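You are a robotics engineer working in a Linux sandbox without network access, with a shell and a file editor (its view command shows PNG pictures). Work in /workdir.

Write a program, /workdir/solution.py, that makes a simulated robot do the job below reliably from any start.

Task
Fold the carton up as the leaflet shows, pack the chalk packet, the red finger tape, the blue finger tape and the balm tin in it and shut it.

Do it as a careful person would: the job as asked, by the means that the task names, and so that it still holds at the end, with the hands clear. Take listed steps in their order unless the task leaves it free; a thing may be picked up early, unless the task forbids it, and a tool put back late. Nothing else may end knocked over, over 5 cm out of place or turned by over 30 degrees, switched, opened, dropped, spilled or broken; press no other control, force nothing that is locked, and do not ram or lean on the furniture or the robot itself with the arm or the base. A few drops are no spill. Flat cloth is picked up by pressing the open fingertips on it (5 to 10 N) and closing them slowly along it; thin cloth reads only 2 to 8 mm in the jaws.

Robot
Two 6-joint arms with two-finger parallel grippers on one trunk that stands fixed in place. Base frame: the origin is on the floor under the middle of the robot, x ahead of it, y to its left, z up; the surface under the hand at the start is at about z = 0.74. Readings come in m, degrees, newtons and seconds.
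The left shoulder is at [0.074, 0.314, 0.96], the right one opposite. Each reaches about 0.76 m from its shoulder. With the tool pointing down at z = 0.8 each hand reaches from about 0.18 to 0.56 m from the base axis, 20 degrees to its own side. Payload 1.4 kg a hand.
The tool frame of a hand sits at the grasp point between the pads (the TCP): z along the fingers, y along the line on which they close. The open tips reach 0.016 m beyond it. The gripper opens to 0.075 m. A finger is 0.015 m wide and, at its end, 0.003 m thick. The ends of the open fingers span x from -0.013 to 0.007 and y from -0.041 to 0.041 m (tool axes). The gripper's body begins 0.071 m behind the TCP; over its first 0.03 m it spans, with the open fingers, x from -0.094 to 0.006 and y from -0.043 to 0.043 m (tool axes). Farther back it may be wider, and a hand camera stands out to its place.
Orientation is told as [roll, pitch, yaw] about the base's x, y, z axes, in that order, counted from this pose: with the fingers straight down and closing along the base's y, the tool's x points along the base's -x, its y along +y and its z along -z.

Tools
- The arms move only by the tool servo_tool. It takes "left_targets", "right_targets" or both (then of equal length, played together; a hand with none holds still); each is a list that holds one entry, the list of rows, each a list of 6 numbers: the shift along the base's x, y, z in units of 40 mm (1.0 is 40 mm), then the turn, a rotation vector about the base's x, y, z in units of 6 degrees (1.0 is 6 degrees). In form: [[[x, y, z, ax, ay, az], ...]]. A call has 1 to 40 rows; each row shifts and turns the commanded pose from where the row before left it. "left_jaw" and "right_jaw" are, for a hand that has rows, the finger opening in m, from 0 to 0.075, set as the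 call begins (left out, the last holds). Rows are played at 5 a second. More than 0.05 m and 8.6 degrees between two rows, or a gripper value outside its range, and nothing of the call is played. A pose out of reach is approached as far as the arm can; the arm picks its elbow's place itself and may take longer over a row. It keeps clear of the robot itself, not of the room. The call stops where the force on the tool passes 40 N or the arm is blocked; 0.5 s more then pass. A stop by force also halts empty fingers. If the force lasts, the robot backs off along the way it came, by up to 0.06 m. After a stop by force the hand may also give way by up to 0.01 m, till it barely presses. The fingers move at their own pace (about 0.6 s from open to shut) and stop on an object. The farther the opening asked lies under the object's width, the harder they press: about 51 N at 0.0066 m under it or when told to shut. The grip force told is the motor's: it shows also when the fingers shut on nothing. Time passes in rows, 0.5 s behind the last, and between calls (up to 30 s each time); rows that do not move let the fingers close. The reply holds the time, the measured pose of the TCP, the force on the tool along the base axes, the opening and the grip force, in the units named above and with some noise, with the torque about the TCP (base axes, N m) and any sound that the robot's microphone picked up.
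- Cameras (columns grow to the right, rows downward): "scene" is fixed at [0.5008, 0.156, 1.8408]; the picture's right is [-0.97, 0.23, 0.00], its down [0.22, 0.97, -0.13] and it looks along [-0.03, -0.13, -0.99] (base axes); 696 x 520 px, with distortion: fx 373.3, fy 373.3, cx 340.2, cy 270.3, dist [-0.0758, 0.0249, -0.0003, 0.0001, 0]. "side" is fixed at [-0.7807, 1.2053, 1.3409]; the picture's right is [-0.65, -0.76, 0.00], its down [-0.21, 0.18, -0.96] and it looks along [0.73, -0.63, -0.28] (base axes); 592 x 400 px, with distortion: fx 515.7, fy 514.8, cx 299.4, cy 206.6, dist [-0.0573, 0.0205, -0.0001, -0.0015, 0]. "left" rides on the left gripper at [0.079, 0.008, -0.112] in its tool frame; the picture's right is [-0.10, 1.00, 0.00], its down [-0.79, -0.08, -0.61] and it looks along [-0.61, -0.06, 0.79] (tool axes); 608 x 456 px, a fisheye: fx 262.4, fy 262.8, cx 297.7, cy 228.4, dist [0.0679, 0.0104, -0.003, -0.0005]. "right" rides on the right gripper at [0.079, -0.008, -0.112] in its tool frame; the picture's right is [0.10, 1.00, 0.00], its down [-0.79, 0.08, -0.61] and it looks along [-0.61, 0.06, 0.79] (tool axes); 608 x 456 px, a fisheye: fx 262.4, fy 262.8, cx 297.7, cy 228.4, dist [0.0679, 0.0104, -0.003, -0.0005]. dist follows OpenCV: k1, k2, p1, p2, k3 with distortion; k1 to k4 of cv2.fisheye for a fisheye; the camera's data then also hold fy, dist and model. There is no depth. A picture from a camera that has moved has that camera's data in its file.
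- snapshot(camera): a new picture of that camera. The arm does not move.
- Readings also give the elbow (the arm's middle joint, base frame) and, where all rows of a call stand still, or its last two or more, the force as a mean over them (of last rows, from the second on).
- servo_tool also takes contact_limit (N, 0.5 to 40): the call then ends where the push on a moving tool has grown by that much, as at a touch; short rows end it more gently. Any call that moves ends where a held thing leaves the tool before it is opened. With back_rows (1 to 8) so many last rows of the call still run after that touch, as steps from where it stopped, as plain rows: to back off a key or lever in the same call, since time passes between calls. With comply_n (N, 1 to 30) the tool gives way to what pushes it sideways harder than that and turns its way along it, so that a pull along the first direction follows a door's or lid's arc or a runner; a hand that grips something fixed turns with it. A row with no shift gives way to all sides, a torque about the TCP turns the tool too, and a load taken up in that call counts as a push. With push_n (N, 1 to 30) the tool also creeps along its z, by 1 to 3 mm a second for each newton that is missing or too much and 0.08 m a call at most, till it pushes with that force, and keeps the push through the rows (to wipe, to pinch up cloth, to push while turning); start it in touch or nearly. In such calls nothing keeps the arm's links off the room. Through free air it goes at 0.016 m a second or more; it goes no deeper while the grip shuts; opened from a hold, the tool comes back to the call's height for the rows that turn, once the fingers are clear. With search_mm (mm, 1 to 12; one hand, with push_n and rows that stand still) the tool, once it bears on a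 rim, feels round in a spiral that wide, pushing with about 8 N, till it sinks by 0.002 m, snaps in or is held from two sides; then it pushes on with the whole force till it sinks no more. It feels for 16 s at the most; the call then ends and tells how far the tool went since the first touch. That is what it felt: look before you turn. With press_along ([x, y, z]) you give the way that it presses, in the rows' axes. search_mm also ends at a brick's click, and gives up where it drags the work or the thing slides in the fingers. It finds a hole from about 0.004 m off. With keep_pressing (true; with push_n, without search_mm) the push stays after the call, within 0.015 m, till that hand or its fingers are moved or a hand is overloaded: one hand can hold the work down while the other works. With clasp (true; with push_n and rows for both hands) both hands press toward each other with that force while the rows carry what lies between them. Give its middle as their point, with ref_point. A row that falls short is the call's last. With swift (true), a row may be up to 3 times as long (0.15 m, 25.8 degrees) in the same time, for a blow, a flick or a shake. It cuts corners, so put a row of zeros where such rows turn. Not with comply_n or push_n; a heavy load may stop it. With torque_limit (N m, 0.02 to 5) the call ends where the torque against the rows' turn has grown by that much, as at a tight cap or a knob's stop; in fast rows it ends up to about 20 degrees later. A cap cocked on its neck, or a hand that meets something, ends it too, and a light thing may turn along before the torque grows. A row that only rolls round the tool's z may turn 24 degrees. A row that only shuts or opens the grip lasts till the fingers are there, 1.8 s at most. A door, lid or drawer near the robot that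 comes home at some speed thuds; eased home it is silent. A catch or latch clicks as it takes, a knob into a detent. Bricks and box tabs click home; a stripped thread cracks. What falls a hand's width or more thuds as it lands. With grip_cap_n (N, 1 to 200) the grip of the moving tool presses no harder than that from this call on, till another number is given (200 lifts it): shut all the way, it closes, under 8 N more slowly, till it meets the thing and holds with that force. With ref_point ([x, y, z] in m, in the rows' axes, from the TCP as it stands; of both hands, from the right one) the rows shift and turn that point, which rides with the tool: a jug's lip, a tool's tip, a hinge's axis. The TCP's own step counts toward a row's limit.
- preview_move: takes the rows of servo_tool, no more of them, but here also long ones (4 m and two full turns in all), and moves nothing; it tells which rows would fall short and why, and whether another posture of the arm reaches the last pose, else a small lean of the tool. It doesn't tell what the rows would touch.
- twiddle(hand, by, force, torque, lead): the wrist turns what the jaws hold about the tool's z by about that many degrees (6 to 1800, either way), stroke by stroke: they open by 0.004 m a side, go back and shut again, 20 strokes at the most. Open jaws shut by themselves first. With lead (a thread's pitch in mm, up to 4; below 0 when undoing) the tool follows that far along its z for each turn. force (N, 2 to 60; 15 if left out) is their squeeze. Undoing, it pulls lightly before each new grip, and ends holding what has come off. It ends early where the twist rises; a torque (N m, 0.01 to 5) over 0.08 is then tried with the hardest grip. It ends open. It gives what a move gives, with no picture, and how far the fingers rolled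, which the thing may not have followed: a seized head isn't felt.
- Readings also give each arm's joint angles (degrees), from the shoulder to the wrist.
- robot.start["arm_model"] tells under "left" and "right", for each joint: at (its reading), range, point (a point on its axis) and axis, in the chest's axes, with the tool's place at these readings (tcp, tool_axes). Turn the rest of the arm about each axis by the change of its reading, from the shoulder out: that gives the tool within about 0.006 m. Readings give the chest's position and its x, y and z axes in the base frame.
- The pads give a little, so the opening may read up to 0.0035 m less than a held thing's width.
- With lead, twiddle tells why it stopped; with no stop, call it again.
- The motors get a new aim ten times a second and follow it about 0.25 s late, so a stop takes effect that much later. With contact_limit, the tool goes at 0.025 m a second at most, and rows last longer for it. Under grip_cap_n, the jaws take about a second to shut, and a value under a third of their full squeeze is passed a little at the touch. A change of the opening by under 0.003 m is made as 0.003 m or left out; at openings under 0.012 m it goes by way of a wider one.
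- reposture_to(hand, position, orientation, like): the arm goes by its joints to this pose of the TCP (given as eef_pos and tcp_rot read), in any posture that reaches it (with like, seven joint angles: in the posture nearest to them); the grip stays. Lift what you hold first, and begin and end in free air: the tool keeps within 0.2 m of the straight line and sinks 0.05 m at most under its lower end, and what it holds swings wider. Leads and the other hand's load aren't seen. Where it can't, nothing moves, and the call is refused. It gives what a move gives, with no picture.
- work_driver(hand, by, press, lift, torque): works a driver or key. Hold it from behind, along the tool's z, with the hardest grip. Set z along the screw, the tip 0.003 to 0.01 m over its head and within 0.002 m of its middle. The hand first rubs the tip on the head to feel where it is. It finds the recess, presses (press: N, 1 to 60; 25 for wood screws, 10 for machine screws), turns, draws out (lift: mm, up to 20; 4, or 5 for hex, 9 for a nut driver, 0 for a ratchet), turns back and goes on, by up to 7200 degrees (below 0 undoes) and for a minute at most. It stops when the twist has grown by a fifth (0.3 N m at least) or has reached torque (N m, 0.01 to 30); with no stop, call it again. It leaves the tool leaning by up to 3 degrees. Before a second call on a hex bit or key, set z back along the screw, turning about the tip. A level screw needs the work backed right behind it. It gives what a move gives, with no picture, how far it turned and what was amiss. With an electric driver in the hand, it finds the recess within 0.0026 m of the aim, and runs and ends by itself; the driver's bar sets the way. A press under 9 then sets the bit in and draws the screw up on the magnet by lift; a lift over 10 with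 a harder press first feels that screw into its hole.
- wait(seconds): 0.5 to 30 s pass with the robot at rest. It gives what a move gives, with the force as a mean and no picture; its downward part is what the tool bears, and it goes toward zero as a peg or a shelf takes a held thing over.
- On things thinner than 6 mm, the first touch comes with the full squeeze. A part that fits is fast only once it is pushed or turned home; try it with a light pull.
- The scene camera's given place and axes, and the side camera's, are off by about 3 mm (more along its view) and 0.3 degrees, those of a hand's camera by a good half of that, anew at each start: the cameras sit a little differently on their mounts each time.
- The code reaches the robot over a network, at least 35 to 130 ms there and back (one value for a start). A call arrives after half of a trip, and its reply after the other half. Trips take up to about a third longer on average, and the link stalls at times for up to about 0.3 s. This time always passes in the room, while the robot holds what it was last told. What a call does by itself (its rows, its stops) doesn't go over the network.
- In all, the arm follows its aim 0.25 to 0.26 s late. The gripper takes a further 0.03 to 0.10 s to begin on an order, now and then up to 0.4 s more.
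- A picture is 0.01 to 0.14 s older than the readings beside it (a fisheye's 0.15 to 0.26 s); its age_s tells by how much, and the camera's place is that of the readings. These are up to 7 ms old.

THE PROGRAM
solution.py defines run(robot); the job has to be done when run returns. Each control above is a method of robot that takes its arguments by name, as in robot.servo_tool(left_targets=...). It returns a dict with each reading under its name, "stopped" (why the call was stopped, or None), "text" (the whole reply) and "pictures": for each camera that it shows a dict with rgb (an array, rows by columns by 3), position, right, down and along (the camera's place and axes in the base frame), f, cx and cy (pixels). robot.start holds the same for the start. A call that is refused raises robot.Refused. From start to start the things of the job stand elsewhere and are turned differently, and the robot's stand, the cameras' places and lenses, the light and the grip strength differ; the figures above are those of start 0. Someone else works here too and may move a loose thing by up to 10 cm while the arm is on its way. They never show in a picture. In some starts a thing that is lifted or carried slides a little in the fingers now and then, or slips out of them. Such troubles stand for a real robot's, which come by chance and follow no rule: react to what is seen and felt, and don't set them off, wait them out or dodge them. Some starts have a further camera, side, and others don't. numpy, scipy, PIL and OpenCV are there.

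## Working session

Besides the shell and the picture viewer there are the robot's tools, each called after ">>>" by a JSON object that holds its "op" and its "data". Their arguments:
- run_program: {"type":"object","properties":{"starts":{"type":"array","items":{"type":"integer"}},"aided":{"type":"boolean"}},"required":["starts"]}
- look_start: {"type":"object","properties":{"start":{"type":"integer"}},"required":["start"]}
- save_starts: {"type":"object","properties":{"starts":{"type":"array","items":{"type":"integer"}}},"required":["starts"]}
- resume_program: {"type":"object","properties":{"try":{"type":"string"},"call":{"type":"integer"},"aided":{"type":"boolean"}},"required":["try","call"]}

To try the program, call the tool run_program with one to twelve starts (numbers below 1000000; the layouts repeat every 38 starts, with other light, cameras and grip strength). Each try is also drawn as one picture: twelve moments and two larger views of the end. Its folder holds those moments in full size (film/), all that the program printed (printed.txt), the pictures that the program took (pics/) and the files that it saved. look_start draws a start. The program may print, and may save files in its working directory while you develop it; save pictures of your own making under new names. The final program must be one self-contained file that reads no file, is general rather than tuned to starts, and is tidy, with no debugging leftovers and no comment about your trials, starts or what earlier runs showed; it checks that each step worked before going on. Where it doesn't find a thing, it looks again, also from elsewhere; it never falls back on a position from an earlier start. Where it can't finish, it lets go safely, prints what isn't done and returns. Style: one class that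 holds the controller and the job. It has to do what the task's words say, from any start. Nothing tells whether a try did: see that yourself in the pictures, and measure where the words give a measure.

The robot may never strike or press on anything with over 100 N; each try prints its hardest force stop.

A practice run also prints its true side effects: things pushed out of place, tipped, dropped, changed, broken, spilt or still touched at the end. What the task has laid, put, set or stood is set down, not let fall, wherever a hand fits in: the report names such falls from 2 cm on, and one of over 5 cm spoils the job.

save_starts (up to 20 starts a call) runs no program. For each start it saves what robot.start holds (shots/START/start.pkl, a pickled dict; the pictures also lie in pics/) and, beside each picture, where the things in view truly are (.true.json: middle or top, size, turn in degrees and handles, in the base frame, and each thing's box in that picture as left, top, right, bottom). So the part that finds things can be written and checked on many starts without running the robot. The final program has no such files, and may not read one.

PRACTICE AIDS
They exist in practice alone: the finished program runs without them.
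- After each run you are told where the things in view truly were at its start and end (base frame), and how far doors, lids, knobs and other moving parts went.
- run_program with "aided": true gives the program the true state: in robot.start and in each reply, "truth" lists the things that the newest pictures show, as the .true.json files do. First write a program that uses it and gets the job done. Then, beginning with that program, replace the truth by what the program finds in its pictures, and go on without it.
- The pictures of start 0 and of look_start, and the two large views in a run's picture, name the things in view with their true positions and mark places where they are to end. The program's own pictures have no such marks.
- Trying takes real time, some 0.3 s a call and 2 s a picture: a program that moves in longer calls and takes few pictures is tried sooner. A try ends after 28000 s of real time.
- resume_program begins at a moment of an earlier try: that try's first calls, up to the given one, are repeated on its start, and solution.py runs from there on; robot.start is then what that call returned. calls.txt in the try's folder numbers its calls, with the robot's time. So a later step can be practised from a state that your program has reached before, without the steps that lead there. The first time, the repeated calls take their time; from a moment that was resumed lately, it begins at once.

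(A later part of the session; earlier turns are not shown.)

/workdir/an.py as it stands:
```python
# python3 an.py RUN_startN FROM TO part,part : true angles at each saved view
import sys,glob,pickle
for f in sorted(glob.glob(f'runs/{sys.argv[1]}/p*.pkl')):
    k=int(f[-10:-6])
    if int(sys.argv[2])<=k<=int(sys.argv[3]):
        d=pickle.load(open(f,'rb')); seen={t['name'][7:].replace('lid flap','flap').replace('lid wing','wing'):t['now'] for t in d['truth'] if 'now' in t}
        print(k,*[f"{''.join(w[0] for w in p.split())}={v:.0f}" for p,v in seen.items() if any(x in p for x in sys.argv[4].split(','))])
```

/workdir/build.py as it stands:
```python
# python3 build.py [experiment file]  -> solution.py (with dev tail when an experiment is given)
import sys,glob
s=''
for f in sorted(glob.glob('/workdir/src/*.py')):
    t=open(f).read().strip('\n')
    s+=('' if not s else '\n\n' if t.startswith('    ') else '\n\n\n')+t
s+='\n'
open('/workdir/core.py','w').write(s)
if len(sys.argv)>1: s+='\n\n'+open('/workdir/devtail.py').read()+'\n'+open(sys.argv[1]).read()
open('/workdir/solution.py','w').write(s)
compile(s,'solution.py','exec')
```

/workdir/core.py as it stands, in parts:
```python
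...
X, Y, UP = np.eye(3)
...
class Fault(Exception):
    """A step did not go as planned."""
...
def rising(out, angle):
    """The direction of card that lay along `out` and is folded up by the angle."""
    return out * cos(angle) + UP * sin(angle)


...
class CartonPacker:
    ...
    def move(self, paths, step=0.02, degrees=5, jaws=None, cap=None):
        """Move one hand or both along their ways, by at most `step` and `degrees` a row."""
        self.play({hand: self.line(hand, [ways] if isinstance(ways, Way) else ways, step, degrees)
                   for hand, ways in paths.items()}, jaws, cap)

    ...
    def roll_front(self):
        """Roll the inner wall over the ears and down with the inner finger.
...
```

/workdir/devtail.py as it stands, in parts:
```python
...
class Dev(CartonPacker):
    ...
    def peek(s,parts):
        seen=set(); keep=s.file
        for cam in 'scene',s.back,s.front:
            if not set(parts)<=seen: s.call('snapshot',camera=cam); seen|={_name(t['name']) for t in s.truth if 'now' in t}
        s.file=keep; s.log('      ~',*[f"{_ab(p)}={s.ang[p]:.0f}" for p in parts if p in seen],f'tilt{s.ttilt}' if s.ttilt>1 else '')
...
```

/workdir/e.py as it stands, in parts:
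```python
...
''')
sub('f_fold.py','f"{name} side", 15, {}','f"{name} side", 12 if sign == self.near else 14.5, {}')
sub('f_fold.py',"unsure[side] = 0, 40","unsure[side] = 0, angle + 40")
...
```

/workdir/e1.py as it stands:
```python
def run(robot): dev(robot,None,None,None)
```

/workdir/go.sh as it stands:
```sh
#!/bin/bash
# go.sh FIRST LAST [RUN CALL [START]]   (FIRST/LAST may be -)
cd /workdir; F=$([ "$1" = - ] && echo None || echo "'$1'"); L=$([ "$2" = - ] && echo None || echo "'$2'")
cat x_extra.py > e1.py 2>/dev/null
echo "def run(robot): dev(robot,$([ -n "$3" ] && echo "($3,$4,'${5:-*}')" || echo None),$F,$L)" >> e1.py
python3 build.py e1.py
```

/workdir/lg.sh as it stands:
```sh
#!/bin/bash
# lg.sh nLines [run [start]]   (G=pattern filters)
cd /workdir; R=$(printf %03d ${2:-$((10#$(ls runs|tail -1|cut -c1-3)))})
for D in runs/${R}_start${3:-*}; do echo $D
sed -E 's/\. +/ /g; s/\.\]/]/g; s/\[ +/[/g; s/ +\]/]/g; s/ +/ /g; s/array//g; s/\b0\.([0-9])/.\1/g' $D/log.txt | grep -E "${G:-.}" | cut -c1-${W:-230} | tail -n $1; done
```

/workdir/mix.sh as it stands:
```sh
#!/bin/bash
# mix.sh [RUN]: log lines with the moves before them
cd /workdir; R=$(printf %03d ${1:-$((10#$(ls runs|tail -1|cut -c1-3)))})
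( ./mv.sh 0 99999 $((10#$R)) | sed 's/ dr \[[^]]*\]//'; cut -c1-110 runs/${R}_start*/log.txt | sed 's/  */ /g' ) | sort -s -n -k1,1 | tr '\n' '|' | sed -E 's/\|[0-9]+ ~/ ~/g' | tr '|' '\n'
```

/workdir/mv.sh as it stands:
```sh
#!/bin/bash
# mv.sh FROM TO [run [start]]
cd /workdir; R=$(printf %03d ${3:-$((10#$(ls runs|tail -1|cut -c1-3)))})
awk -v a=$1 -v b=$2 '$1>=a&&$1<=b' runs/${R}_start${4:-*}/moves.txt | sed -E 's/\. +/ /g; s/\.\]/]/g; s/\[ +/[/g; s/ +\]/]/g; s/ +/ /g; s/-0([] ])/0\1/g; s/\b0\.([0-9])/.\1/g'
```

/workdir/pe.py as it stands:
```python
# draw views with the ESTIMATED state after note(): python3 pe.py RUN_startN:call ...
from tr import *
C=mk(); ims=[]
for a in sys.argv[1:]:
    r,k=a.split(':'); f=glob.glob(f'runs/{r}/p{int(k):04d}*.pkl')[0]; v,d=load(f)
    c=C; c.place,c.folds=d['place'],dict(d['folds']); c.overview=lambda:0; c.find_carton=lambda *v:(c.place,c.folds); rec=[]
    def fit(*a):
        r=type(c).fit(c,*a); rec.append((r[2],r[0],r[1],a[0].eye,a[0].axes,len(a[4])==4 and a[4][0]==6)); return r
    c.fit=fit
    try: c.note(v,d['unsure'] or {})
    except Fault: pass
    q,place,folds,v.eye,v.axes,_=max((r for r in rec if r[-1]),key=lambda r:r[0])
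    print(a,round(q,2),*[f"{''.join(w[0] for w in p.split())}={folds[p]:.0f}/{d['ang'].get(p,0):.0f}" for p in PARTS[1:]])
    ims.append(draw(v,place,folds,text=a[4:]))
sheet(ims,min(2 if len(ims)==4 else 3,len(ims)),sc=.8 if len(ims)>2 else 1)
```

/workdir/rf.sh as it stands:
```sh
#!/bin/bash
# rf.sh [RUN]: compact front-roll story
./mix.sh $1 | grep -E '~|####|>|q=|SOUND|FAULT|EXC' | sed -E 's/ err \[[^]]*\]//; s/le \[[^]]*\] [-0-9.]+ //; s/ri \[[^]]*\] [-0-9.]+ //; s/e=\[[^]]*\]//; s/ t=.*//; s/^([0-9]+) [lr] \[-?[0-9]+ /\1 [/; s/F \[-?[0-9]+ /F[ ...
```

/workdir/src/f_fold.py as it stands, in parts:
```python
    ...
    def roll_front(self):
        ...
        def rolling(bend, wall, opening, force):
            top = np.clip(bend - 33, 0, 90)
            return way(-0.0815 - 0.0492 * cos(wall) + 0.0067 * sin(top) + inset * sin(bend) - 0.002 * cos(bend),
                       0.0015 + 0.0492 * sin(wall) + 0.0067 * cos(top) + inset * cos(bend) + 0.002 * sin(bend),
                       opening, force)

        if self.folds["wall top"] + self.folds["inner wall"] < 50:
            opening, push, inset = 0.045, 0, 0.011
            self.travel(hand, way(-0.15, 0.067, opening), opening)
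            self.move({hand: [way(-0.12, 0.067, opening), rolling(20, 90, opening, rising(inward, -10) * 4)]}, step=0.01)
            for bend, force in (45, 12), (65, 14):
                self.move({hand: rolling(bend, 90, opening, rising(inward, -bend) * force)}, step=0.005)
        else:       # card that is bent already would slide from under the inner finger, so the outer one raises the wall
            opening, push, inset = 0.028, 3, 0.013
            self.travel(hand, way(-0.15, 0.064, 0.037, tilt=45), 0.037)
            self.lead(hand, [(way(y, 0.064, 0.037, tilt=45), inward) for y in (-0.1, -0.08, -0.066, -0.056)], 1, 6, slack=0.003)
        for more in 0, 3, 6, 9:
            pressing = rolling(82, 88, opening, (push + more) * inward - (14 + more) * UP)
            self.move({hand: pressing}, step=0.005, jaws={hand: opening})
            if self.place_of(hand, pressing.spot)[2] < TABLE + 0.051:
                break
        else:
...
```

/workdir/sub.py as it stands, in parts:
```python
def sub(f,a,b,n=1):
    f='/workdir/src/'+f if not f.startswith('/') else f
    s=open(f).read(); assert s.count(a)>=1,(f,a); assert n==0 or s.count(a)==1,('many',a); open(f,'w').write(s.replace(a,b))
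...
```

View /workdir/m1.png

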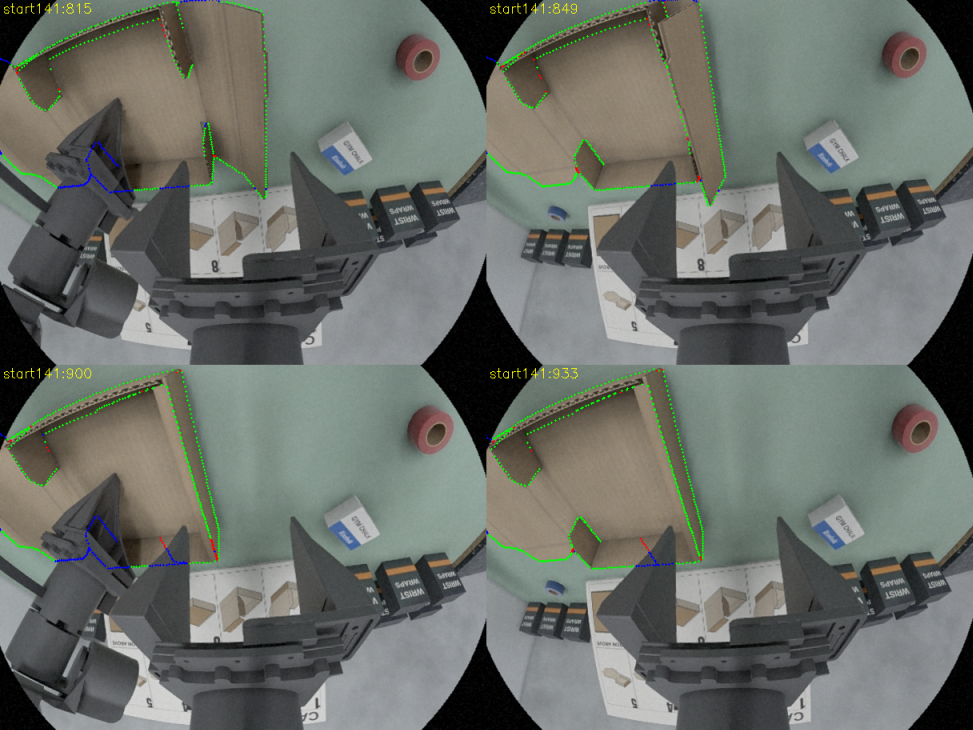

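```bash
cd /workdir && cat devtail.py | head -150
```

```text
import pickle, os, glob, traceback, time as _time
np.set_printoptions(precision=3,suppress=True,linewidth=200)
def _name(n): return n[7:].replace('lid flap','flap').replace('lid wing','wing')
def _ab(n): return ''.join(w[0] for w in n.split())
_SKIP=('robot','f','inside')
class Dev(CartonPacker):
    """Logs, saves pictures and states; the truth (if aided) is only logged."""
    def __init__(s,robot,res=None):
        s.f=open('log.txt','w'); s.k=0; s.truth=[]; s.ang={}; s.tplace=None; s.off=np.zeros(2); s.t0=_time.time(); s.stage=''
        if res:
            d=glob.glob(f'/workdir/runs/{res[0]:03d}_start{res[2]}')[0]; s.__dict__.update(pickle.load(open(glob.glob(f'{d}/st_{res[1]:04d}*.pkl')[0],'rb'))); s.robot=robot; s.t0=_time.time()
            s.misses=0; s.__dict__.setdefault('locked',[])
            if hasattr(s,'far_bench'): s.plan_work(); del s.far_bench
            for h,A in s.arms.items():
                if not hasattr(A,'bias'): A.bias=s.chain(h,TRUE_POSTURE)[2][:3]; A.error[10:13]+=A.bias@A.error[:6]; A.press=26
        else: super().__init__(robot)
    def log(s,*a): print(s.k,*a,file=s.f,flush=True)
    def mark(s,name):
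        s.log('####',name,f"t={s.now['time']:.0f} real={_time.time()-s.t0:.0f}"); pickle.dump({k:v for k,v in vars(s).items() if k not in _SKIP},open(f'st_{s.k:04d}.pkl','wb'))
    def call(s,control,**a):
        s.k+=1; r=super().call(control,**a)
        if control=='preview_move':
            if 'would fall' in r['text']: s.short=' '.join(r['text'].split())[:200]; print(s.k,s.short,file=open('short.txt','a'))
        else: print(s.k,control,r['text'],file=open('texts.txt','a'))
        if r.get('stopped'): s.log('!! STOP',r['stopped'])
        for l in re.findall('heard:.*',r['text']): s.log('   SOUND',l)
        if control=='snapshot':
            c=a['camera']; s.file=f'p{s.k:04d}{c[:2]}'; cv2.imwrite(s.file+'.png',r['pictures'][c]['rgb'][...,::-1]); s.truth=r.get('truth') or []
            s.pic={k:v for k,v in r['pictures'][c].items() if k!='rgb'}
            s.ang.update({_name(t['name']):t['now'] for t in s.truth if 'now' in t})
            for t in s.truth:
                if t['name']=='carton': s.tplace=np.r_[t['centre'][:2],t['yaw']]; s.ttilt=t['tilt']
        return r
    def view(s,camera):
        v=super().view(camera)
        pickle.dump(dict(c=camera,view={k:x for k,x in vars(v).items() if k!='colour'},table=s.table_colour[camera],seed=1,truth=s.truth,ang=s.ang,tplace=s.tplace,place=s.place,folds=s.folds,items=s.items,
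            q=s.joints(camera)-FLEX*s.load(camera) if camera in HANDS else None,pose=s.pose(camera) if camera in HANDS else None),open(s.file+'.pkl','wb'))
        return v
    def fit(s,*a,**k):
        r=super().fit(*a,**k); s.quality=0,r[2]; return r
    def note(s,view,unsure):
        pickle.dump(unsure,open(s.file+'.uns','wb'))
        try: super().note(view,unsure)
        finally:
            o=f'  {s.file[-2:]} {s.place[:2].round(3)} {s.place[2]:.1f} q={s.quality[1]:.2f}'
            if s.tplace is not None: o+=f' e={np.r_[(s.place[:2]-s.tplace[:2]-s.off)*1e3,wrap(s.place[2]-s.tplace[2])].round(1)}'+(f' TILT{s.ttilt}' if s.ttilt>1 else '')
            seen={_name(t['name']) for t in s.truth if 'now' in t}
            s.log(o,*[f"{_ab(p)}={s.folds[p]:.0f}"+(f'/{s.ang[p]:.0f}' if p in seen else '') for p in PARTS if p in unsure or p in seen and abs(s.ang[p]-s.folds[p])>5])
    def survey(s):
        super().survey()
        if s.tplace is not None: s.off=s.place[:2]-s.tplace[:2]
        s.log('survey',s.place,'off',s.off*1e3,f'edge {s.edge:.3f} wall {s.wall:.3f}',{k[:4]:v.round(2) for k,v in s.items.items()})
    def plan_work(s):
        super().plan_work(); s.log(f'foot {s.foot:.3f} bench',s.bench,s.first_bench)
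    def calibrate(s,hand,sp):
        r=super().calibrate(hand,sp); s.log('calibrated',hand,r,np.degrees(s.arms[hand].error[:6]).round(1),(s.arms[hand].error[[10,11,12,17,18,19]]*1e3).round(1)); return r
    def find_item(s,view,name,*a):
        r=super().find_item(view,name,*a); e=''
        T=[t for t in s.truth if t['name'] in name]
        if T and r[1] is not None:
            t=min(T,key=lambda t:np.linalg.norm(t['centre'][:2]-r[1][:2])); e=f"e={((r[1][:2]-t['centre'][:2]-s.off)*1e3).round()} z={t['centre'][2]} tilt={t['tilt']}"
        if view.fisheye: s.log('   item',name[:4],f'{r[0]:.2f}',r[1],e)
        return r
    def recover(s):
        import sys; x=sys.exc_info()[1]
        if x: s.log('!! FAULT',repr(x),[(f.name,f.lineno) for f in traceback.extract_tb(x.__traceback__)][1:],getattr(s,'short','') if 'short' in str(x) or 'too ' in str(x) else '')
        super().recover()
    def steps(s):
        def logged(f):
            try: f()
            except Exception as x: s.log('EXC',[(f.name,f.lineno) for f in traceback.extract_tb(x.__traceback__)],repr(x)); raise
        return [(n,lambda f=f:logged(f)) for n,f in super().steps()]
    def search(s,name):
        if name not in s.items: s.log(' > search',name)
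        super().search(name)
    def play(s,plans,*a,**k):
        super().play(plans,*a,**k)
        for h in plans:
            A=s.arms[h]; print(s.k,h[0],int(A.force.any()),*np.degrees(A.goal-s.joints(h)).round(2),*A.heading.round(1),*np.degrees(A.goal).round(),*np.degrees(A.goal-(plans[h][-2][:6] if len(plans[h])>1 else A.goal)).round(2),file=open('joints.txt','a'))
            t=s.arms[h].spot; w=s.aim(h,t); p=s.place_of(h,t); q=p
            if s.place is not None: q=about(UP,-s.place[2])@(p-np.r_[s.place[:2],TABLE])
            print(s.k,h[0],(q*1e3).round(),'err',((p-w.at)*1e3).round(1),'dr',np.degrees(between(w.turn,s.pose(h)[1])).round(),'F',s.push(h,t).round(),'w',round(s.width(h)*1e3,1),'g',s.now[h+'_gripper_force'],file=open('moves.txt','a'))
        import sys; f=sys._getframe(1); names=[]
        while f: names.append(f.f_code.co_name); f=f.f_back
        if s.truth and set(names)&set(PEEK) and 'travel' not in names and 'rise' not in names:
            s.peek(PEEK[(set(names)&set(PEEK)).pop()])
    def peek(s,parts):
        seen=set(); keep=s.file
        for cam in 'scene',s.back,s.front:
            if not set(parts)<=seen: s.call('snapshot',camera=cam); seen|={_name(t['name']) for t in s.truth if 'now' in t}
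        s.file=keep; s.log('      ~',*[f"{_ab(p)}={s.ang[p]:.0f}" for p in parts if p in seen],f'tilt{s.ttilt}' if s.ttilt>1 else '')
PEEK={'close_lid':['back wall','lid','flap','left wing','right wing']}
def _traced(name,marks):
    def f(s,*a,**k):
        if marks: s.mark(name+' '+' '.join(str(x) for x in a if isinstance(x,(str,int))))
        else: s.log(' >',name,*[x if isinstance(x,str) else round(float(x),3) for x in a if isinstance(x,(str,int,float))])
        return getattr(CartonPacker,name)(s,*a,**k)
    setattr(Dev,name,f)
for _n in 'make_room bring roll_front fold_side fold_ear right_side fold_front crease_wing crease_flap fold_back pack_item shut'.split(): _traced(_n,True)
for _n in 'start_fold swing start_ear squeeze_ear lift_front press_wall_top lift_lid push_back_wall set_aside draw_near carry close_lid press_lid'.split(): _traced(_n,False)
def _flat(c):
    n=lambda:c.near
    return [('get_bearings',c.get_bearings),('make_room',c.make_room),('far',lambda:c.fold_side(-n())),('bring',lambda:c.bring(max(c.bench[0],c.edge+.114))),('near',lambda:c.fold_side(n())),
      ('be1',lambda:(c.bring_back(),c.withdraw(c.front),c.fold_ear(c.back,n()))),('be2',lambda:c.fold_ear(c.back,-n())),('fe1',lambda:(c.withdraw(c.back),c.fold_ear(c.front,n()))),('fe2',lambda:c.fold_ear(c.front,-n())),
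      ('rs1',lambda:c.right_side(-n())),('rs2',lambda:c.right_side(n())),('front',c.fold_front),('w1',lambda:c.crease_wing(-n())),('w2',lambda:c.crease_wing(n())),('flap',lambda:(c.bring_back(),c.crease_flap())),('back',c.fold_back)]+[(k[:4].strip(),lambda k=k:c.pack_item(k)) for k in ITEMS]+[('shut',c.shut)]
def dev(robot,res=None,first=None,last=None):
    c=Dev(robot,res)
    try:
        if not first and not last: c.work()
        else:
            L=_flat(c); names=[k for k,_ in L]
            for k,f in L[names.index(first or names[0]):names.index(last or names[-1])+1]: f()
        c.mark('end')
    except Exception as x: c.log('EXC',[(f.name,f.lineno) for f in traceback.extract_tb(x.__traceback__)],repr(x))
    c.call('snapshot',camera='scene'); c.log('truth',{_ab(k):round(v) for k,v in c.ang.items()})
```

```bash
cd /workdir && cat > x_extra.py <<'E'
PEEK.update(roll_front=['front wall','wall top','inner wall','left side','right side','left front ear','right front ear'],stroke_front=['front wall','wall top','inner wall'],press_wall_top=['front wall','wall top','inner wall'])
_p=Dev.persist
def _pp(s,failure,look,done,act,tries=4): return _p(s,failure,look,done,act,5 if 'tabs' in failure else tries)
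Dev.persist=_pp
E
./go.sh front front 137 762 141
```

```text
(no output)
```

>>> {"op": "resume_program", "data": {"try": "runs/137_start141", "call": 762, "aided": true}}

```text
start 141: the program ran to its end; ended at 935 s after 156 calls; force stops 1, the hardest at 40 N; side effects: none; picture: runs/138_start141/film.png
truly, at the start (base frame, m): carton middle [0.346, 0.053, 0.741], turned 156.0 degrees; chalk packet middle [0.518, 0.311, 0.752], turned 40.0 degrees; carton inside top [0.345, 0.052, 0.743], turned 156.0 degrees; finger tape middle [0.381, 0.372, 0.75], turned 81.0 degrees; finger tape middle [0.633, -0.27, 0.75], turned -166.0 degrees; balm tin middle [0.413, -0.428, 0.75], turned 42.0 degrees; carton right side middle [0.235, 0.102, 0.741], turned to 0.0 degrees (shut 90.0, open 0.0); carton front wall middle [0.389, 0.151, 0.741], turned to -0.0 degrees (shut 90.0, open 0.0); carton right front ear middle [0.278, 0.2, 0.741], turned to -0.0 degrees (shut 90.0, open 0.0); carton wall top middle [0.4, 0.176, 0.741], turned to -0.0 degrees (shut 90.0, open 0.0); carton inner wall middle [0.411, 0.201, 0.741], turned to -0.0 degrees (shut 90.0, open 0.0); carton back wall middle [0.303, -0.044, 0.741], turned to -0.0 degrees (shut 90.0, open 0.0); carton right back ear middle [0.192, 0.005, 0.741], turned to 0.0 degrees (shut 90.0, open 0.0); carton left side middle [0.456, 0.004, 0.741], turned to 0.0 degrees (shut 90.0, open 0.0); carton left front ear middle [0.5, 0.103, 0.741], turned to -0.0 degrees (shut 90.0, open 0.0); carton left back ear middle [0.414, -0.092, 0.741], turned to 0.0 degrees (shut 90.0, open 0.0)
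truly, at the end (base frame, m): carton middle [0.413, 0.05, 0.742], turned 178.0 degrees; chalk packet middle [0.518, 0.311, 0.752], turned 40.0 degrees; carton inside top [0.413, 0.048, 0.743], turned 178.0 degrees; finger tape middle [0.381, 0.372, 0.75], turned 81.0 degrees; finger tape middle [0.633, -0.27, 0.75], turned -166.0 degrees; balm tin middle [0.413, -0.428, 0.75], turned 42.0 degrees; carton wall top middle [0.416, 0.128, 0.791], turned to 89.4 degrees (shut 90.0, open 0.0); carton front wall middle [0.416, 0.131, 0.766], turned to 89.4 degrees (shut 90.0, open 0.0); carton inner wall middle [0.416, 0.124, 0.766], turned to 89.7 degrees (shut 90.0, open 0.0); carton right front ear middle [0.349, 0.131, 0.766], turned to 89.6 degrees (shut 90.0, open 0.0); carton left front ear middle [0.484, 0.125, 0.766], turned to 89.6 degrees (shut 90.0, open 0.0); carton right side middle [0.317, 0.054, 0.766], turned to 90.1 degrees (shut 90.0, open 0.0); carton left side middle [0.509, 0.045, 0.766], turned to 89.9 degrees (shut 90.0, open 0.0); carton lid flap middle [0.4, -0.254, 0.742], turned to 0.0 degrees (shut 90.0, open 0.0); carton left back ear middle [0.478, -0.032, 0.766], turned to 89.2 degrees (shut 90.0, open 0.0); carton right back ear middle [0.34, -0.028, 0.766], turned to 85.1 degrees (shut 90.0, open 0.0)
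truly, parts that move: carton right side turns from 90 (shut) to 0 (open) degrees: 0 at the start, 0 to 158.6 on the way, 90.1 at the end; carton front wall turns from 90 (shut) to 0 (open) degrees: -0 at the start, -0.1 to 90.6 on the way, 89.4 at the end; carton right front ear turns from 90 (shut) to 0 (open) degrees: -0 at the start, -71.5 to 160.8 on the way, 89.6 at the end; carton wall top turns from 90 (shut) to 0 (open) degrees: -0 at the start, -0 to 97.6 on the way, 89.4 at the end; carton inner wall turns from 90 (shut) to 0 (open) degrees: -0 at the start, -0.2 to 111 on the way, 89.7 at the end; carton back wall turns from 90 (shut) to 0 (open) degrees: -0 at the start, -0 to 3.1 on the way, -0 at the end; carton right back ear turns from 90 (shut) to 0 (open) degrees: 0 at the start, -71.4 to 163.3 on the way, 85.1 at the end; carton left side turns from 90 (shut) to 0 (open) degrees: 0 at the start, 0 to 147.5 on the way, 89.9 at the end
```

```bash
cd /workdir && ./rf.sh 138 | head -90
```

```text
762 #### fold_front
767 q=0.72 
767 > start_fold left 0.0 0.0
793 q=0.71  15/14
802 > lift_front
817 q=0.77  44/46 19/16
817 #### roll_front
823 [-77 74] F[-4 -2] w 44.5 g .1 ~ 90 5 20 ls=88 rs=86 lfe=90 rfe=90 
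826 [-66 68] F[-6 -6] w 44.5 g .1 ~ 91 24 34 ls=88 rs=86 lfe=91 rfe=91 
829 [-60 59] F[-3 -9] w 44.9 g .7 ~ 91 52 34 ls=88 rs=86 lfe=91 rfe=92 
832 [-65 44] F[3 -8] w 45.2 g 2.6 ~ 88 96 33 ls=90 rs=90 lfe=90 rfe=90 
835 [-65 43] F[3 -8] w 26.5 g 2.7 ~ 88 97 37 ls=90 rs=90 lfe=90 rfe=90 
838 [-59 34] F[1 -10] w 26.5 g 2.4 ~ 88 98 43 ls=90 rs=90 lfe=90 rfe=90 
841 [-58 19] F[2 -6] w 26.5 g 1.3 ~ 89 98 56 ls=90 rs=90 lfe=90 rfe=90 
844 [-58 8] F[2 -5] w 26.5 g 1.8 ~ 89 97 62 ls=90 rs=90 lfe=90 rfe=90 
849 [-81 5] F[0 -1] w 16.4 g .1 ~ 90 70 109 ls=90 rs=90 lfe=90 rfe=90 
851 [-80 4] F[0 -1] w 8.6 g 26.9 ~ 90 71 109 ls=90 rs=90 lfe=90 rfe=90 
853 [-79 5] F[0 -1] w 29.6 g .1 ~ 90 70 109 ls=90 rs=90 lfe=90 rfe=90 
856 [-79 19] F[0 1] w 29.6 g .0 ~ 90 70 109 
858 [-79 20] F[0 1] w 9.0 g 12.2 ~ 90 69 111 
861 SOUND heard: click, click ~ 90 80 100 
864 [-81 2] F[0 3] w 9.4 g 9.1 ~ 90 80 100 
866 [-83 2] F[0 3] w 30.0 g .0 ~ 90 80 99 
868 [-85 3] F[-1 2] w 60.1 g .1 ~ 90 80 99 
877 q=0.70  88/80 92/99
877 > press_wall_top
888 [-78 53] F[0 -7] w .0 g 44.0 ~ 90 80 99 
891 [-76 55] F[0 -17] w .0 g 44.0 ~ 90 85 94 
894 [-76 53] F[0 -27] w .0 g 43.7 ~ 89 89 90 
903 [-79 53] F[0 -8] w .0 g 43.7 ~ 89 89 90 
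906 [-78 54] F[0 -17] w .0 g 44.2 ~ 89 89 90 
909 [-78 52] F[0 -27] w .0 g 43.9 ~ 90 89 90 
917 q=0.73 
917 #### end
```

```bash
cd /workdir && cat > x_extra.py <<'E'
_f=_flat
def _x(c):
    P=['front wall','wall top','inner wall','left side','right side','left front ear','right front ear']
    o=Dev.play; n=[0]
    def play(s,*a,**k):
        o(s,*a,**k); n[0]+=1
        if n[0]>=4: s.peek(P)
    Dev.play=play
    try: c.roll_front()
    except Fault as e: c.log('fault',e)
_flat=lambda c:_f(c)+[('x',lambda:_x(c))]
E
./go.sh x x 137 815 141; ls runs/137_start141/st_08*
```

```text
runs/137_start141/st_0815.pkl
runs/137_start141/st_0856.pkl
```

>>> {"op": "resume_program", "data": {"try": "runs/137_start141", "call": 815, "aided": true}}

```text
start 141: the program ran to its end; ended at 891 s after 58 calls; force stops 0; side effects: kit box is still touched; picture: runs/139_start141/film.png
truly, at the start (base frame, m): carton middle [0.346, 0.053, 0.741], turned 156.0 degrees; chalk packet middle [0.518, 0.311, 0.752], turned 40.0 degrees; carton inside top [0.345, 0.052, 0.743], turned 156.0 degrees; finger tape middle [0.381, 0.372, 0.75], turned 81.0 degrees; finger tape middle [0.633, -0.27, 0.75], turned -166.0 degrees; balm tin middle [0.413, -0.428, 0.75], turned 42.0 degrees; carton right side middle [0.235, 0.102, 0.741], turned to 0.0 degrees (shut 90.0, open 0.0); carton front wall middle [0.389, 0.151, 0.741], turned to -0.0 degrees (shut 90.0, open 0.0); carton right front ear middle [0.278, 0.2, 0.741], turned to -0.0 degrees (shut 90.0, open 0.0); carton wall top middle [0.4, 0.176, 0.741], turned to -0.0 degrees (shut 90.0, open 0.0); carton inner wall middle [0.411, 0.201, 0.741], turned to -0.0 degrees (shut 90.0, open 0.0); carton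 back wall middle [0.303, -0.044, 0.741], turned to -0.0 degrees (shut 90.0, open 0.0); carton right back ear middle [0.192, 0.005, 0.741], turned to 0.0 degrees (shut 90.0, open 0.0); carton left side middle [0.456, 0.004, 0.741], turned to 0.0 degrees (shut 90.0, open 0.0); carton left front ear middle [0.5, 0.103, 0.741], turned to -0.0 degrees (shut 90.0, open 0.0); carton left back ear middle [0.414, -0.092, 0.741], turned to 0.0 degrees (shut 90.0, open 0.0)
truly, at the end (base frame, m): carton middle [0.413, 0.05, 0.741], turned 177.0 degrees; chalk packet middle [0.518, 0.311, 0.752], turned 40.0 degrees; carton inside top [0.413, 0.048, 0.743], turned 177.0 degrees; finger tape middle [0.381, 0.372, 0.75], turned 81.0 degrees; finger tape middle [0.633, -0.27, 0.75], turned -166.0 degrees; balm tin middle [0.413, -0.428, 0.75], turned 42.0 degrees; carton wall top middle [0.416, 0.128, 0.791], turned to 79.5 degrees (shut 90.0, open 0.0); carton right back ear middle [0.341, -0.028, 0.766], turned to 85.1 degrees (shut 90.0, open 0.0); carton inner wall middle [0.416, 0.124, 0.768], turned to 99.5 degrees (shut 90.0, open 0.0); carton front wall middle [0.416, 0.131, 0.766], turned to 89.5 degrees (shut 90.0, open 0.0); carton right side middle [0.317, 0.054, 0.766], turned to 90.5 degrees (shut 90.0, open 0.0); carton back wall middle [0.408, -0.057, 0.741], turned to 0.0 degrees (shut 90.0, open 0.0); carton left back ear middle [0.478, -0.032, 0.766], turned to 89.2 degrees (shut 90.0, open 0.0); carton right front ear middle [0.349, 0.131, 0.766], turned to 89.6 degrees (shut 90.0, open 0.0); carton left side middle [0.509, 0.045, 0.766], turned to 89.6 degrees (shut 90.0, open 0.0); carton left front ear middle [0.484, 0.125, 0.766], turned to 89.6 degrees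 (shut 90.0, open 0.0)
truly, parts that move: carton right side turns from 90 (shut) to 0 (open) degrees: 0 at the start, 0 to 90.5 on the way, 90.5 at the end; carton front wall turns from 90 (shut) to 0 (open) degrees: -0 at the start, -0.1 to 91.1 on the way, 89.5 at the end; carton right front ear turns from 90 (shut) to 0 (open) degrees: -0 at the start, -0 to 100.8 on the way, 89.6 at the end; carton wall top turns from 90 (shut) to 0 (open) degrees: -0 at the start, -0 to 98.2 on the way, 79.5 at the end; carton inner wall turns from 90 (shut) to 0 (open) degrees: -0 at the start, -0.2 to 110.9 on the way, 99.5 at the end; carton back wall turns from 90 (shut) to 0 (open) degrees: -0 at the start, -0 to -0 on the way, 0 at the end; carton right back ear turns from 90 (shut) to 0 (open) degrees: 0 at the start, 0 to 85.1 on the way, 85.1 at the end; carton left side turns from 90 (shut) to 0 (open) degrees: 0 at the start, 0 to 90.5 on the way, 89.6 at the end
```

```bash
cd /workdir && ./rf.sh 139 | head -30
```

```text
815 #### roll_front
823 [-68 66] F[-6 -6] w 44.5 g .1 ~ 91 24 33 ls=88 rs=85 lfe=105 rfe=101 
826 [-62 57] F[-3 -9] w 44.9 g .5 ~ 91 56 33 ls=88 rs=85 lfe=105 rfe=101 
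829 [-62 55] F[2 -12] w 45.2 g 3.9 ~ 91 64 32 ls=88 rs=86 lfe=104 rfe=100 
832 [-61 41] F[2 -10] w 45.2 g 3.0 ~ 91 98 35 ls=90 rs=90 lfe=93 rfe=93 
835 [-63 35] F[4 -7] w 26.5 g 3.1 ~ 90 98 46 ls=90 rs=90 lfe=91 rfe=91 
838 [-60 29] F[2 -9] w 26.5 g 2.4 ~ 90 98 49 ls=90 rs=90 lfe=90 rfe=90 
841 [-59 18] F[2 -6] w 26.5 g 2.1 ~ 90 98 57 ls=90 rs=90 lfe=90 rfe=90 
844 [-58 6] F[2 -4] w 26.5 g 1.7 ~ 89 95 64 ls=90 rs=90 lfe=90 rfe=90 
849 [-80 5] F[0 -1] w 16.0 g .0 ~ 90 70 108 ls=90 rs=90 lfe=90 rfe=90 
851 [-79 5] F[0 -1] w 8.6 g 25.1 ~ 90 70 110 ls=90 rs=90 lfe=90 rfe=90 
853 [-79 5] F[0 -1] w 29.6 g .1 ~ 90 70 109 ls=90 rs=90 lfe=90 rfe=90 
856 [-79 19] F[0 1] w 29.6 g .0 ~ 90 70 109 ls=90 rs=90 lfe=90 rfe=90 
858 [-80 21] F[-1 0] w 9.0 g 18.4 ~ 90 69 111 ls=90 rs=90 lfe=90 rfe=90 
861 SOUND heard: click, click ~ 90 80 101 ls=90 rs=90 lfe=90 rfe=90 
864 [-79 18] F[-1 -3] w 9.0 g 19.8 ~ 90 80 101 ls=90 rs=90 lfe=90 rfe=90 
866 [-81 4] F[0 2] w 30.0 g .1 ~ 90 80 100 ls=90 rs=90 lfe=90 rfe=90 
868 [-81 4] F[0 2] w 60.1 g .0 ~ 90 80 100 ls=90 rs=90 lfe=90 rfe=90 
871 [-82 98] F[-1 1] w 60.1 g .1 ~ 90 80 100 ls=90 rs=90 lfe=90 rfe=90 
872 #### end
```

```bash
cd /workdir && ./mv.sh 800 814 137 141 | cut -c1-120; echo; ./mv.sh 802 816 138 | cut -c1-120; G='fw=' ./lg.sh 3 138; python3 an.py 138_start141 760 830 ear,side,wall; python3 pe.py 137_start141:791 137_start141:815 138_start141:793 138_start141:817
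```

```text
800 r [9 8 9] err [1.4 2.1 6.5] dr [0 -1 0] F [0 0 -22] w .0 g 43.2
802 l [1 -195 80] err [-1.1 .6 1.3] dr [1 0 0] F [0 0 1] w 74.5 g .0
804 l [6 -195 2] err [-5.5 .6 0] dr [0 1 0] F [0 0 0] w 74.5 g .1
806 l [4 -170 3] err [-4.4 -5 1.5] dr [-1 0 0] F [0 -1 0] w 74.9 g .4
808 l [1 -68 71] err [-1.3 4.7 3.4] dr [0 1 1] F [0 -6 -4] w 74.9 g .4
810 l [1 -169 121] err [-1 -.8 .7] dr [-1 0 0] F [0 0 -1] w 74.5 g .0
813 l [1 -119 108] err [-1.2 -1.3 .4] dr [-1 0 -1] F [0 0 0] w 74.5 g .0

802 r [8 7 10] err [1.7 2.5 6.9] dr [0 -1 0] F [0 0 -22] w .0 g 44.1
804 l [0 -196 79] err [.1 2.1 .6] dr [1 0 0] F [0 0 0] w 74.5 g .1
806 l [2 -195 2] err [-1.6 .7 .3] dr [0 0 0] F [0 0 0] w 74.5 g .0
808 l [2 -170 4] err [-1.9 -4.3 1.7] dr [-1 0 0] F [0 -2 0] w 74.9 g .6
810 l [1 -68 72] err [-1.1 4.5 3.9] dr [-1 1 1] F [0 -6 -5] w 74.9 g .0
812 l [0 -169 122] err [-.4 -1.1 1.9] dr [0 0 0] F [0 0 -1] w 74.5 g .1
815 l [3 -119 108] err [-2.9 -1.2 -.1] dr [0 0 0] F [0 0 0] w 74.5 g .0
runs/138_start141
904 ~ fw=89 wt=89 iw=90 
907 ~ fw=89 wt=89 iw=90 
910 ~ fw=90 wt=89 iw=90 
767 bw=-0 rbe=85 lbe=89 fw=0 wt=0 rfe=88 iw=0 lfe=88
793 bw=-0 rbe=85 lbe=89 fw=-0 wt=0 iw=14 rfe=88 lfe=88
817 iw=16 wt=1 rbe=85 bw=0 rs=86 lbe=89 fw=46 ls=88 rfe=88 lfe=88
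137_start141:791 0.66 fw=0/0 wt=0/0 iw=15/0 bw=0/0 l=0/0 f=0/0 rs=94/0 rfe=89/0 rbe=77/0 rw=0/0 ls=90/0 lfe=88/0 lbe=86/0 lw=0/0
137_start141:815 0.72 fw=44/0 wt=0/0 iw=19/0 bw=0/0 l=0/0 f=0/0 rs=94/0 rfe=88/0 rbe=77/0 rw=0/0 ls=89/0 lfe=86/0 lbe=86/0 lw=0/0
138_start141:793 0.71 fw=0/-0 wt=0/0 iw=15/14 bw=0/-0 l=0/0 f=0/0 rs=86/0 rfe=88/88 rbe=83/85 rw=0/0 ls=89/0 lfe=88/88 lbe=86/89 lw=0/0
138_start141:817 0.77 fw=44/46 wt=0/1 iw=19/16 bw=0/0 l=0/0 f=0/0 rs=86/86 rfe=87/88 rbe=84/85 rw=0/0 ls=90/88 lfe=87/88 lbe=86/89 lw=0/0
```

View /workdir/m1.png

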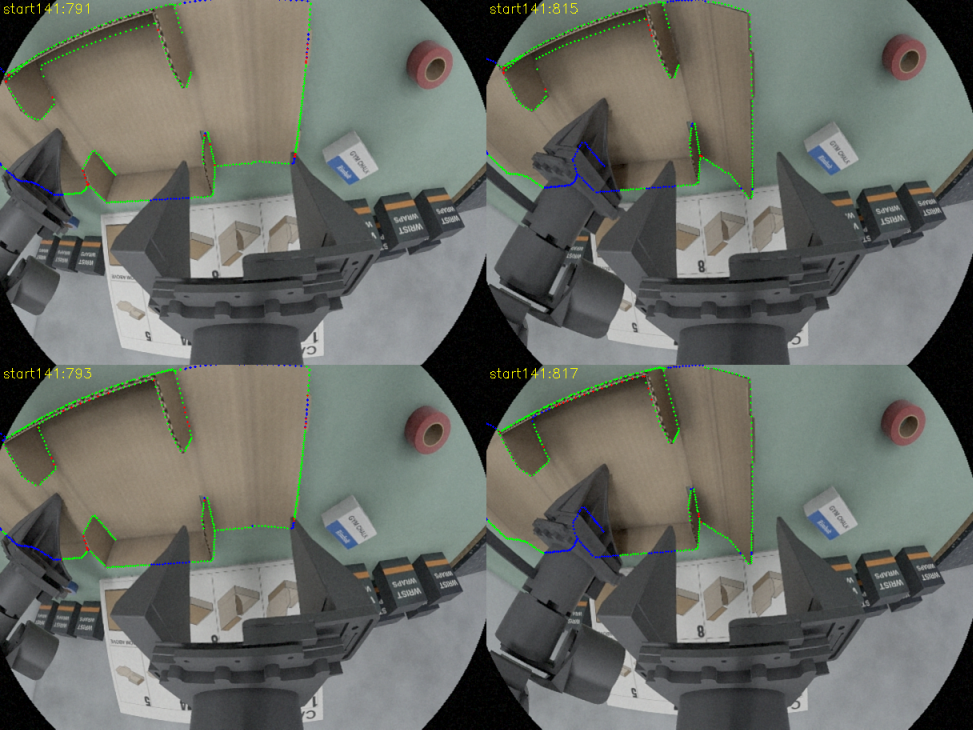

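```bash
cd /workdir && cat > x_extra.py <<'E'
_f=_flat
def _x(c):
    P=['front wall','wall top','inner wall','left side','right side','left front ear','right front ear']
    o=Dev.play; n=[0]
    def play(s,*a,**k):
        o(s,*a,**k); n[0]+=1
        if n[0]>=2: s.peek(P)
        if n[0]>=7: raise Fault('enough')
    Dev.play=play
    try: c.roll_front()
    except Fault as e: c.log('fault',e)
_flat=lambda c:_f(c)+[('x',lambda:_x(c))]
E
./go.sh x x 137 815 141; grep -h "lfe=" runs/1[0-3]*/log.txt | grep '~' | grep -v 'lfe=9[0-2] rfe=9[0-2]' | head -20
```

```text
1037       ~ fw=69 wt=4 iw=22 lfe=88 rfe=90 
1040       ~ fw=83 wt=5 iw=24 lfe=88 rfe=90 
1043       ~ fw=81 wt=4 iw=21 lfe=88 rfe=90 
1046       ~ fw=56 wt=3 iw=22 lfe=88 rfe=90 
1049       ~ fw=54 wt=3 iw=21 lfe=88 rfe=90 
1052       ~ fw=61 wt=3 iw=21 lfe=88 rfe=90 
1055       ~ fw=69 wt=4 iw=22 lfe=88 rfe=90 
1058       ~ fw=76 wt=4 iw=22 lfe=88 rfe=90 
1061       ~ fw=82 wt=5 iw=24 lfe=88 rfe=90 
1064       ~ fw=82 wt=6 iw=26 lfe=88 rfe=90 
1066       ~ fw=82 wt=6 iw=26 lfe=88 rfe=90 
1069       ~ fw=82 wt=6 iw=26 lfe=88 rfe=90 
1073       ~ fw=91 wt=5 iw=21 lfe=95 rfe=105 
922       ~ fw=88 wt=22 iw=119 lfe=89 rfe=90 
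951       ~ fw=85 wt=39 iw=100 lfe=89 rfe=90 
966       ~ fw=52 wt=32 iw=78 lfe=88 rfe=90 
969       ~ fw=53 wt=32 iw=78 lfe=88 rfe=90 
972       ~ fw=67 wt=32 iw=78 lfe=88 rfe=90 
975       ~ fw=78 wt=32 iw=78 lfe=88 rfe=90 
978       ~ fw=80 wt=32 iw=78 lfe=88 rfe=90 
```

>>> {"op": "resume_program", "data": {"try": "runs/137_start141", "call": 815, "aided": true}}

```text
start 141: the program ran to its end; ended at 858 s after 21 calls; force stops 0; side effects: kit box is still touched; kit box inner is still touched; picture: runs/140_start141/film.png
truly, at the start (base frame, m): carton middle [0.346, 0.053, 0.741], turned 156.0 degrees; chalk packet middle [0.518, 0.311, 0.752], turned 40.0 degrees; carton inside top [0.345, 0.052, 0.743], turned 156.0 degrees; finger tape middle [0.381, 0.372, 0.75], turned 81.0 degrees; finger tape middle [0.633, -0.27, 0.75], turned -166.0 degrees; balm tin middle [0.413, -0.428, 0.75], turned 42.0 degrees; carton right side middle [0.235, 0.102, 0.741], turned to 0.0 degrees (shut 90.0, open 0.0); carton front wall middle [0.389, 0.151, 0.741], turned to -0.0 degrees (shut 90.0, open 0.0); carton right front ear middle [0.278, 0.2, 0.741], turned to -0.0 degrees (shut 90.0, open 0.0); carton wall top middle [0.4, 0.176, 0.741], turned to -0.0 degrees (shut 90.0, open 0.0); carton inner wall middle [0.411, 0.201, 0.741], turned to -0.0 degrees (shut 90.0, open 0.0); carton back wall middle [0.303, -0.044, 0.741], turned to -0.0 degrees (shut 90.0, open 0.0); carton right back ear middle [0.192, 0.005, 0.741], turned to 0.0 degrees (shut 90.0, open 0.0); carton left side middle [0.456, 0.004, 0.741], turned to 0.0 degrees (shut 90.0, open 0.0); carton left front ear middle [0.5, 0.103, 0.741], turned to -0.0 degrees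 (shut 90.0, open 0.0); carton left back ear middle [0.414, -0.092, 0.741], turned to 0.0 degrees (shut 90.0, open 0.0)
truly, at the end (base frame, m): carton middle [0.413, 0.049, 0.741], turned 178.0 degrees; chalk packet middle [0.518, 0.311, 0.752], turned 40.0 degrees; carton inside top [0.413, 0.048, 0.743], turned 178.0 degrees; finger tape middle [0.381, 0.372, 0.75], turned 81.0 degrees; finger tape middle [0.633, -0.27, 0.75], turned -166.0 degrees; balm tin middle [0.413, -0.428, 0.75], turned 42.0 degrees; carton wall top middle [0.416, 0.127, 0.792], turned to 65.8 degrees (shut 90.0, open 0.0); carton front wall middle [0.416, 0.13, 0.766], turned to 90.9 degrees (shut 90.0, open 0.0); carton inner wall middle [0.415, 0.1, 0.79], turned to 31.8 degrees (shut 90.0, open 0.0); carton right front ear middle [0.347, 0.125, 0.768], turned to 101.0 degrees (shut 90.0, open 0.0); carton left front ear middle [0.485, 0.119, 0.767], turned to 101.3 degrees (shut 90.0, open 0.0); carton right back ear middle [0.339, -0.028, 0.768], turned to 85.1 degrees (shut 90.0, open 0.0); carton back wall middle [0.408, -0.057, 0.741], turned to 0.0 degrees (shut 90.0, open 0.0); carton right side middle [0.315, 0.054, 0.766], turned to 86.3 degrees (shut 90.0, open 0.0); carton left back ear middle [0.479, -0.032, 0.767], turned to 89.2 degrees (shut 90.0, open 0.0); carton left side middle [0.51, 0.045, 0.766], turned to 87.8 degrees (shut 90.0, open 0.0)
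truly, parts that move: carton right side turns from 90 (shut) to 0 (open) degrees: 0 at the start, 0 to 86.3 on the way, 86.3 at the end; carton front wall turns from 90 (shut) to 0 (open) degrees: -0 at the start, -0 to 91.2 on the way, 90.9 at the end; carton right front ear turns from 90 (shut) to 0 (open) degrees: -0 at the start, -0 to 102.8 on the way, 101 at the end; carton wall top turns from 90 (shut) to 0 (open) degrees: -0 at the start, -0 to 65.8 on the way, 65.8 at the end; carton inner wall turns from 90 (shut) to 0 (open) degrees: -0 at the start, -0 to 31.8 on the way, 31.8 at the end; carton back wall turns from 90 (shut) to 0 (open) degrees: -0 at the start, -0 to -0 on the way, 0 at the end; carton right back ear turns from 90 (shut) to 0 (open) degrees: 0 at the start, 0 to 85.1 on the way, 85.1 at the end; carton left side turns from 90 (shut) to 0 (open) degrees: 0 at the start, 0 to 88.2 on the way, 87.8 at the end
```

```bash
cd /workdir && ./rf.sh 140 | head -30
```

```text
815 #### roll_front
819 [-151 69] F[-1 -1] w 44.5 g .0 ~ 46 1 16 ls=88 rs=85 lfe=88 rfe=88 
822 [-79 71] F[-4 -1] w 44.5 g .1 ~ 90 5 19 ls=88 rs=85 lfe=90 rfe=90 
825 [-70 66] F[-7 -7] w 44.5 g .0 ~ 91 21 32 ls=88 rs=85 lfe=108 rfe=103 
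828 [-64 59] F[-4 -11] w 44.9 g .7 ~ 91 51 32 ls=88 rs=85 lfe=108 rfe=103 
831 [-64 56] F[2 -13] w 45.2 g 3.5 ~ 91 63 32 ls=88 rs=85 lfe=105 rfe=101 
834 [-62 55] F[-1 -15] w 45.2 g 2.4 ~ 91 66 32 ls=88 rs=86 lfe=101 rfe=101 
835 #### end
```

```bash
cd /workdir && cat sub.py && python3 - <<'E'
from sub import *
sub('f_fold.py','''                self.move({hand: rolling(bend, 90, opening, rising(inward, -bend) * force)}, step=0.005)
''','''                self.move({hand: rolling(bend, 90, opening, rising(inward, -bend) * force)}, step=0.005)
            self.move({hand: rolling(65, 86, opening, -7 * UP)}, step=0.005)
''')
E
sed -i 's/n\[0\]>=2/n[0]>=4/; s/n\[0\]>=7/n[0]>=9/' x_extra.py; ./go.sh x x 137 815 141
```

```text
def sub(f,a,b,n=1):
    f='/workdir/src/'+f if not f.startswith('/') else f
    s=open(f).read(); assert s.count(a)>=1,(f,a); assert n==0 or s.count(a)==1,('many',a); open(f,'w').write(s.replace(a,b))
def between(f,a,b,new):
    f='/workdir/src/'+f if not f.startswith('/') else f
    s=open(f).read(); i=s.index(a); j=s.index(b,i+1) if b else len(s); open(f,'w').write(s[:i]+new+s[j:])
```

>>> {"op": "resume_program", "data": {"try": "runs/137_start141", "call": 815, "aided": true}}

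```text
start 141: the program ran to its end; ended at 861 s after 25 calls; force stops 0; side effects: kit box is still touched; kit box front is still touched; kit box inner is still touched; picture: runs/141_start141/film.png
truly, at the start (base frame, m): carton middle [0.346, 0.053, 0.741], turned 156.0 degrees; chalk packet middle [0.518, 0.311, 0.752], turned 40.0 degrees; carton inside top [0.345, 0.052, 0.743], turned 156.0 degrees; finger tape middle [0.381, 0.372, 0.75], turned 81.0 degrees; finger tape middle [0.633, -0.27, 0.75], turned -166.0 degrees; balm tin middle [0.413, -0.428, 0.75], turned 42.0 degrees; carton right side middle [0.235, 0.102, 0.741], turned to 0.0 degrees (shut 90.0, open 0.0); carton front wall middle [0.389, 0.151, 0.741], turned to -0.0 degrees (shut 90.0, open 0.0); carton right front ear middle [0.278, 0.2, 0.741], turned to -0.0 degrees (shut 90.0, open 0.0); carton wall top middle [0.4, 0.176, 0.741], turned to -0.0 degrees (shut 90.0, open 0.0); carton inner wall middle [0.411, 0.201, 0.741], turned to -0.0 degrees (shut 90.0, open 0.0); carton back wall middle [0.303, -0.044, 0.741], turned to -0.0 degrees (shut 90.0, open 0.0); carton right back ear middle [0.192, 0.005, 0.741], turned to 0.0 degrees (shut 90.0, open 0.0); carton left side middle [0.456, 0.004, 0.741], turned to 0.0 degrees (shut 90.0, open 0.0); carton left front ear middle [0.5, 0.103, 0.741], turned to -0.0 degrees (shut 90.0, open 0.0); carton left back ear middle [0.414, -0.092, 0.741], turned to 0.0 degrees (shut 90.0, open 0.0)
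truly, at the end (base frame, m): carton middle [0.413, 0.049, 0.741], turned 178.0 degrees; chalk packet middle [0.518, 0.311, 0.752], turned 40.0 degrees; carton inside top [0.413, 0.048, 0.743], turned 178.0 degrees; finger tape middle [0.381, 0.372, 0.75], turned 81.0 degrees; finger tape middle [0.633, -0.27, 0.75], turned -166.0 degrees; balm tin middle [0.413, -0.428, 0.75], turned 42.0 degrees; carton wall top middle [0.416, 0.129, 0.79], turned to 97.6 degrees (shut 90.0, open 0.0); carton front wall middle [0.416, 0.132, 0.766], turned to 88.3 degrees (shut 90.0, open 0.0); carton inner wall middle [0.415, 0.11, 0.771], turned to 43.4 degrees (shut 90.0, open 0.0); carton right front ear middle [0.349, 0.131, 0.766], turned to 89.5 degrees (shut 90.0, open 0.0); carton left front ear middle [0.483, 0.125, 0.766], turned to 89.5 degrees (shut 90.0, open 0.0); carton right back ear middle [0.34, -0.028, 0.766], turned to 85.1 degrees (shut 90.0, open 0.0); carton right side middle [0.316, 0.054, 0.766], turned to 90.1 degrees (shut 90.0, open 0.0); carton back wall middle [0.408, -0.057, 0.741], turned to 0.0 degrees (shut 90.0, open 0.0); carton left back ear middle [0.478, -0.032, 0.766], turned to 89.2 degrees (shut 90.0, open 0.0); carton left side middle [0.509, 0.045, 0.766], turned to 90.1 degrees (shut 90.0, open 0.0)
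truly, parts that move: carton right side turns from 90 (shut) to 0 (open) degrees: 0 at the start, 0 to 90.1 on the way, 90.1 at the end; carton front wall turns from 90 (shut) to 0 (open) degrees: -0 at the start, -0 to 91.1 on the way, 88.3 at the end; carton right front ear turns from 90 (shut) to 0 (open) degrees: -0 at the start, -0 to 100.8 on the way, 89.5 at the end; carton wall top turns from 90 (shut) to 0 (open) degrees: -0 at the start, -0 to 97.6 on the way, 97.6 at the end; carton inner wall turns from 90 (shut) to 0 (open) degrees: -0 at the start, -0 to 43.4 on the way, 43.4 at the end; carton back wall turns from 90 (shut) to 0 (open) degrees: -0 at the start, -0 to -0 on the way, 0 at the end; carton right back ear turns from 90 (shut) to 0 (open) degrees: 0 at the start, 0 to 85.1 on the way, 85.1 at the end; carton left side turns from 90 (shut) to 0 (open) degrees: 0 at the start, 0 to 90.1 on the way, 90.1 at the end
```

```bash
cd /workdir && ./rf.sh 141 | head -30
```

```text
815 #### roll_front
823 [-68 66] F[-6 -6] w 44.5 g .0 ~ 91 24 33 ls=88 rs=85 lfe=105 rfe=101 
826 [-62 57] F[-3 -9] w 44.9 g .5 ~ 91 56 33 ls=88 rs=85 lfe=105 rfe=101 
829 [-68 57] F[2 -5] w 44.9 g 2.4 ~ 87 61 31 ls=88 rs=85 lfe=89 rfe=90 
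832 [-67 48] F[2 -11] w 45.2 g 2.6 ~ 86 90 31 ls=90 rs=90 lfe=89 rfe=89 
835 [-66 47] F[1 -12] w 26.5 g 2.3 ~ 87 91 34 ls=90 rs=90 lfe=89 rfe=89 
838 [-59 35] F[1 -11] w 26.5 g 2.4 ~ 88 98 43 ls=90 rs=90 lfe=90 rfe=90 
839 #### end
```

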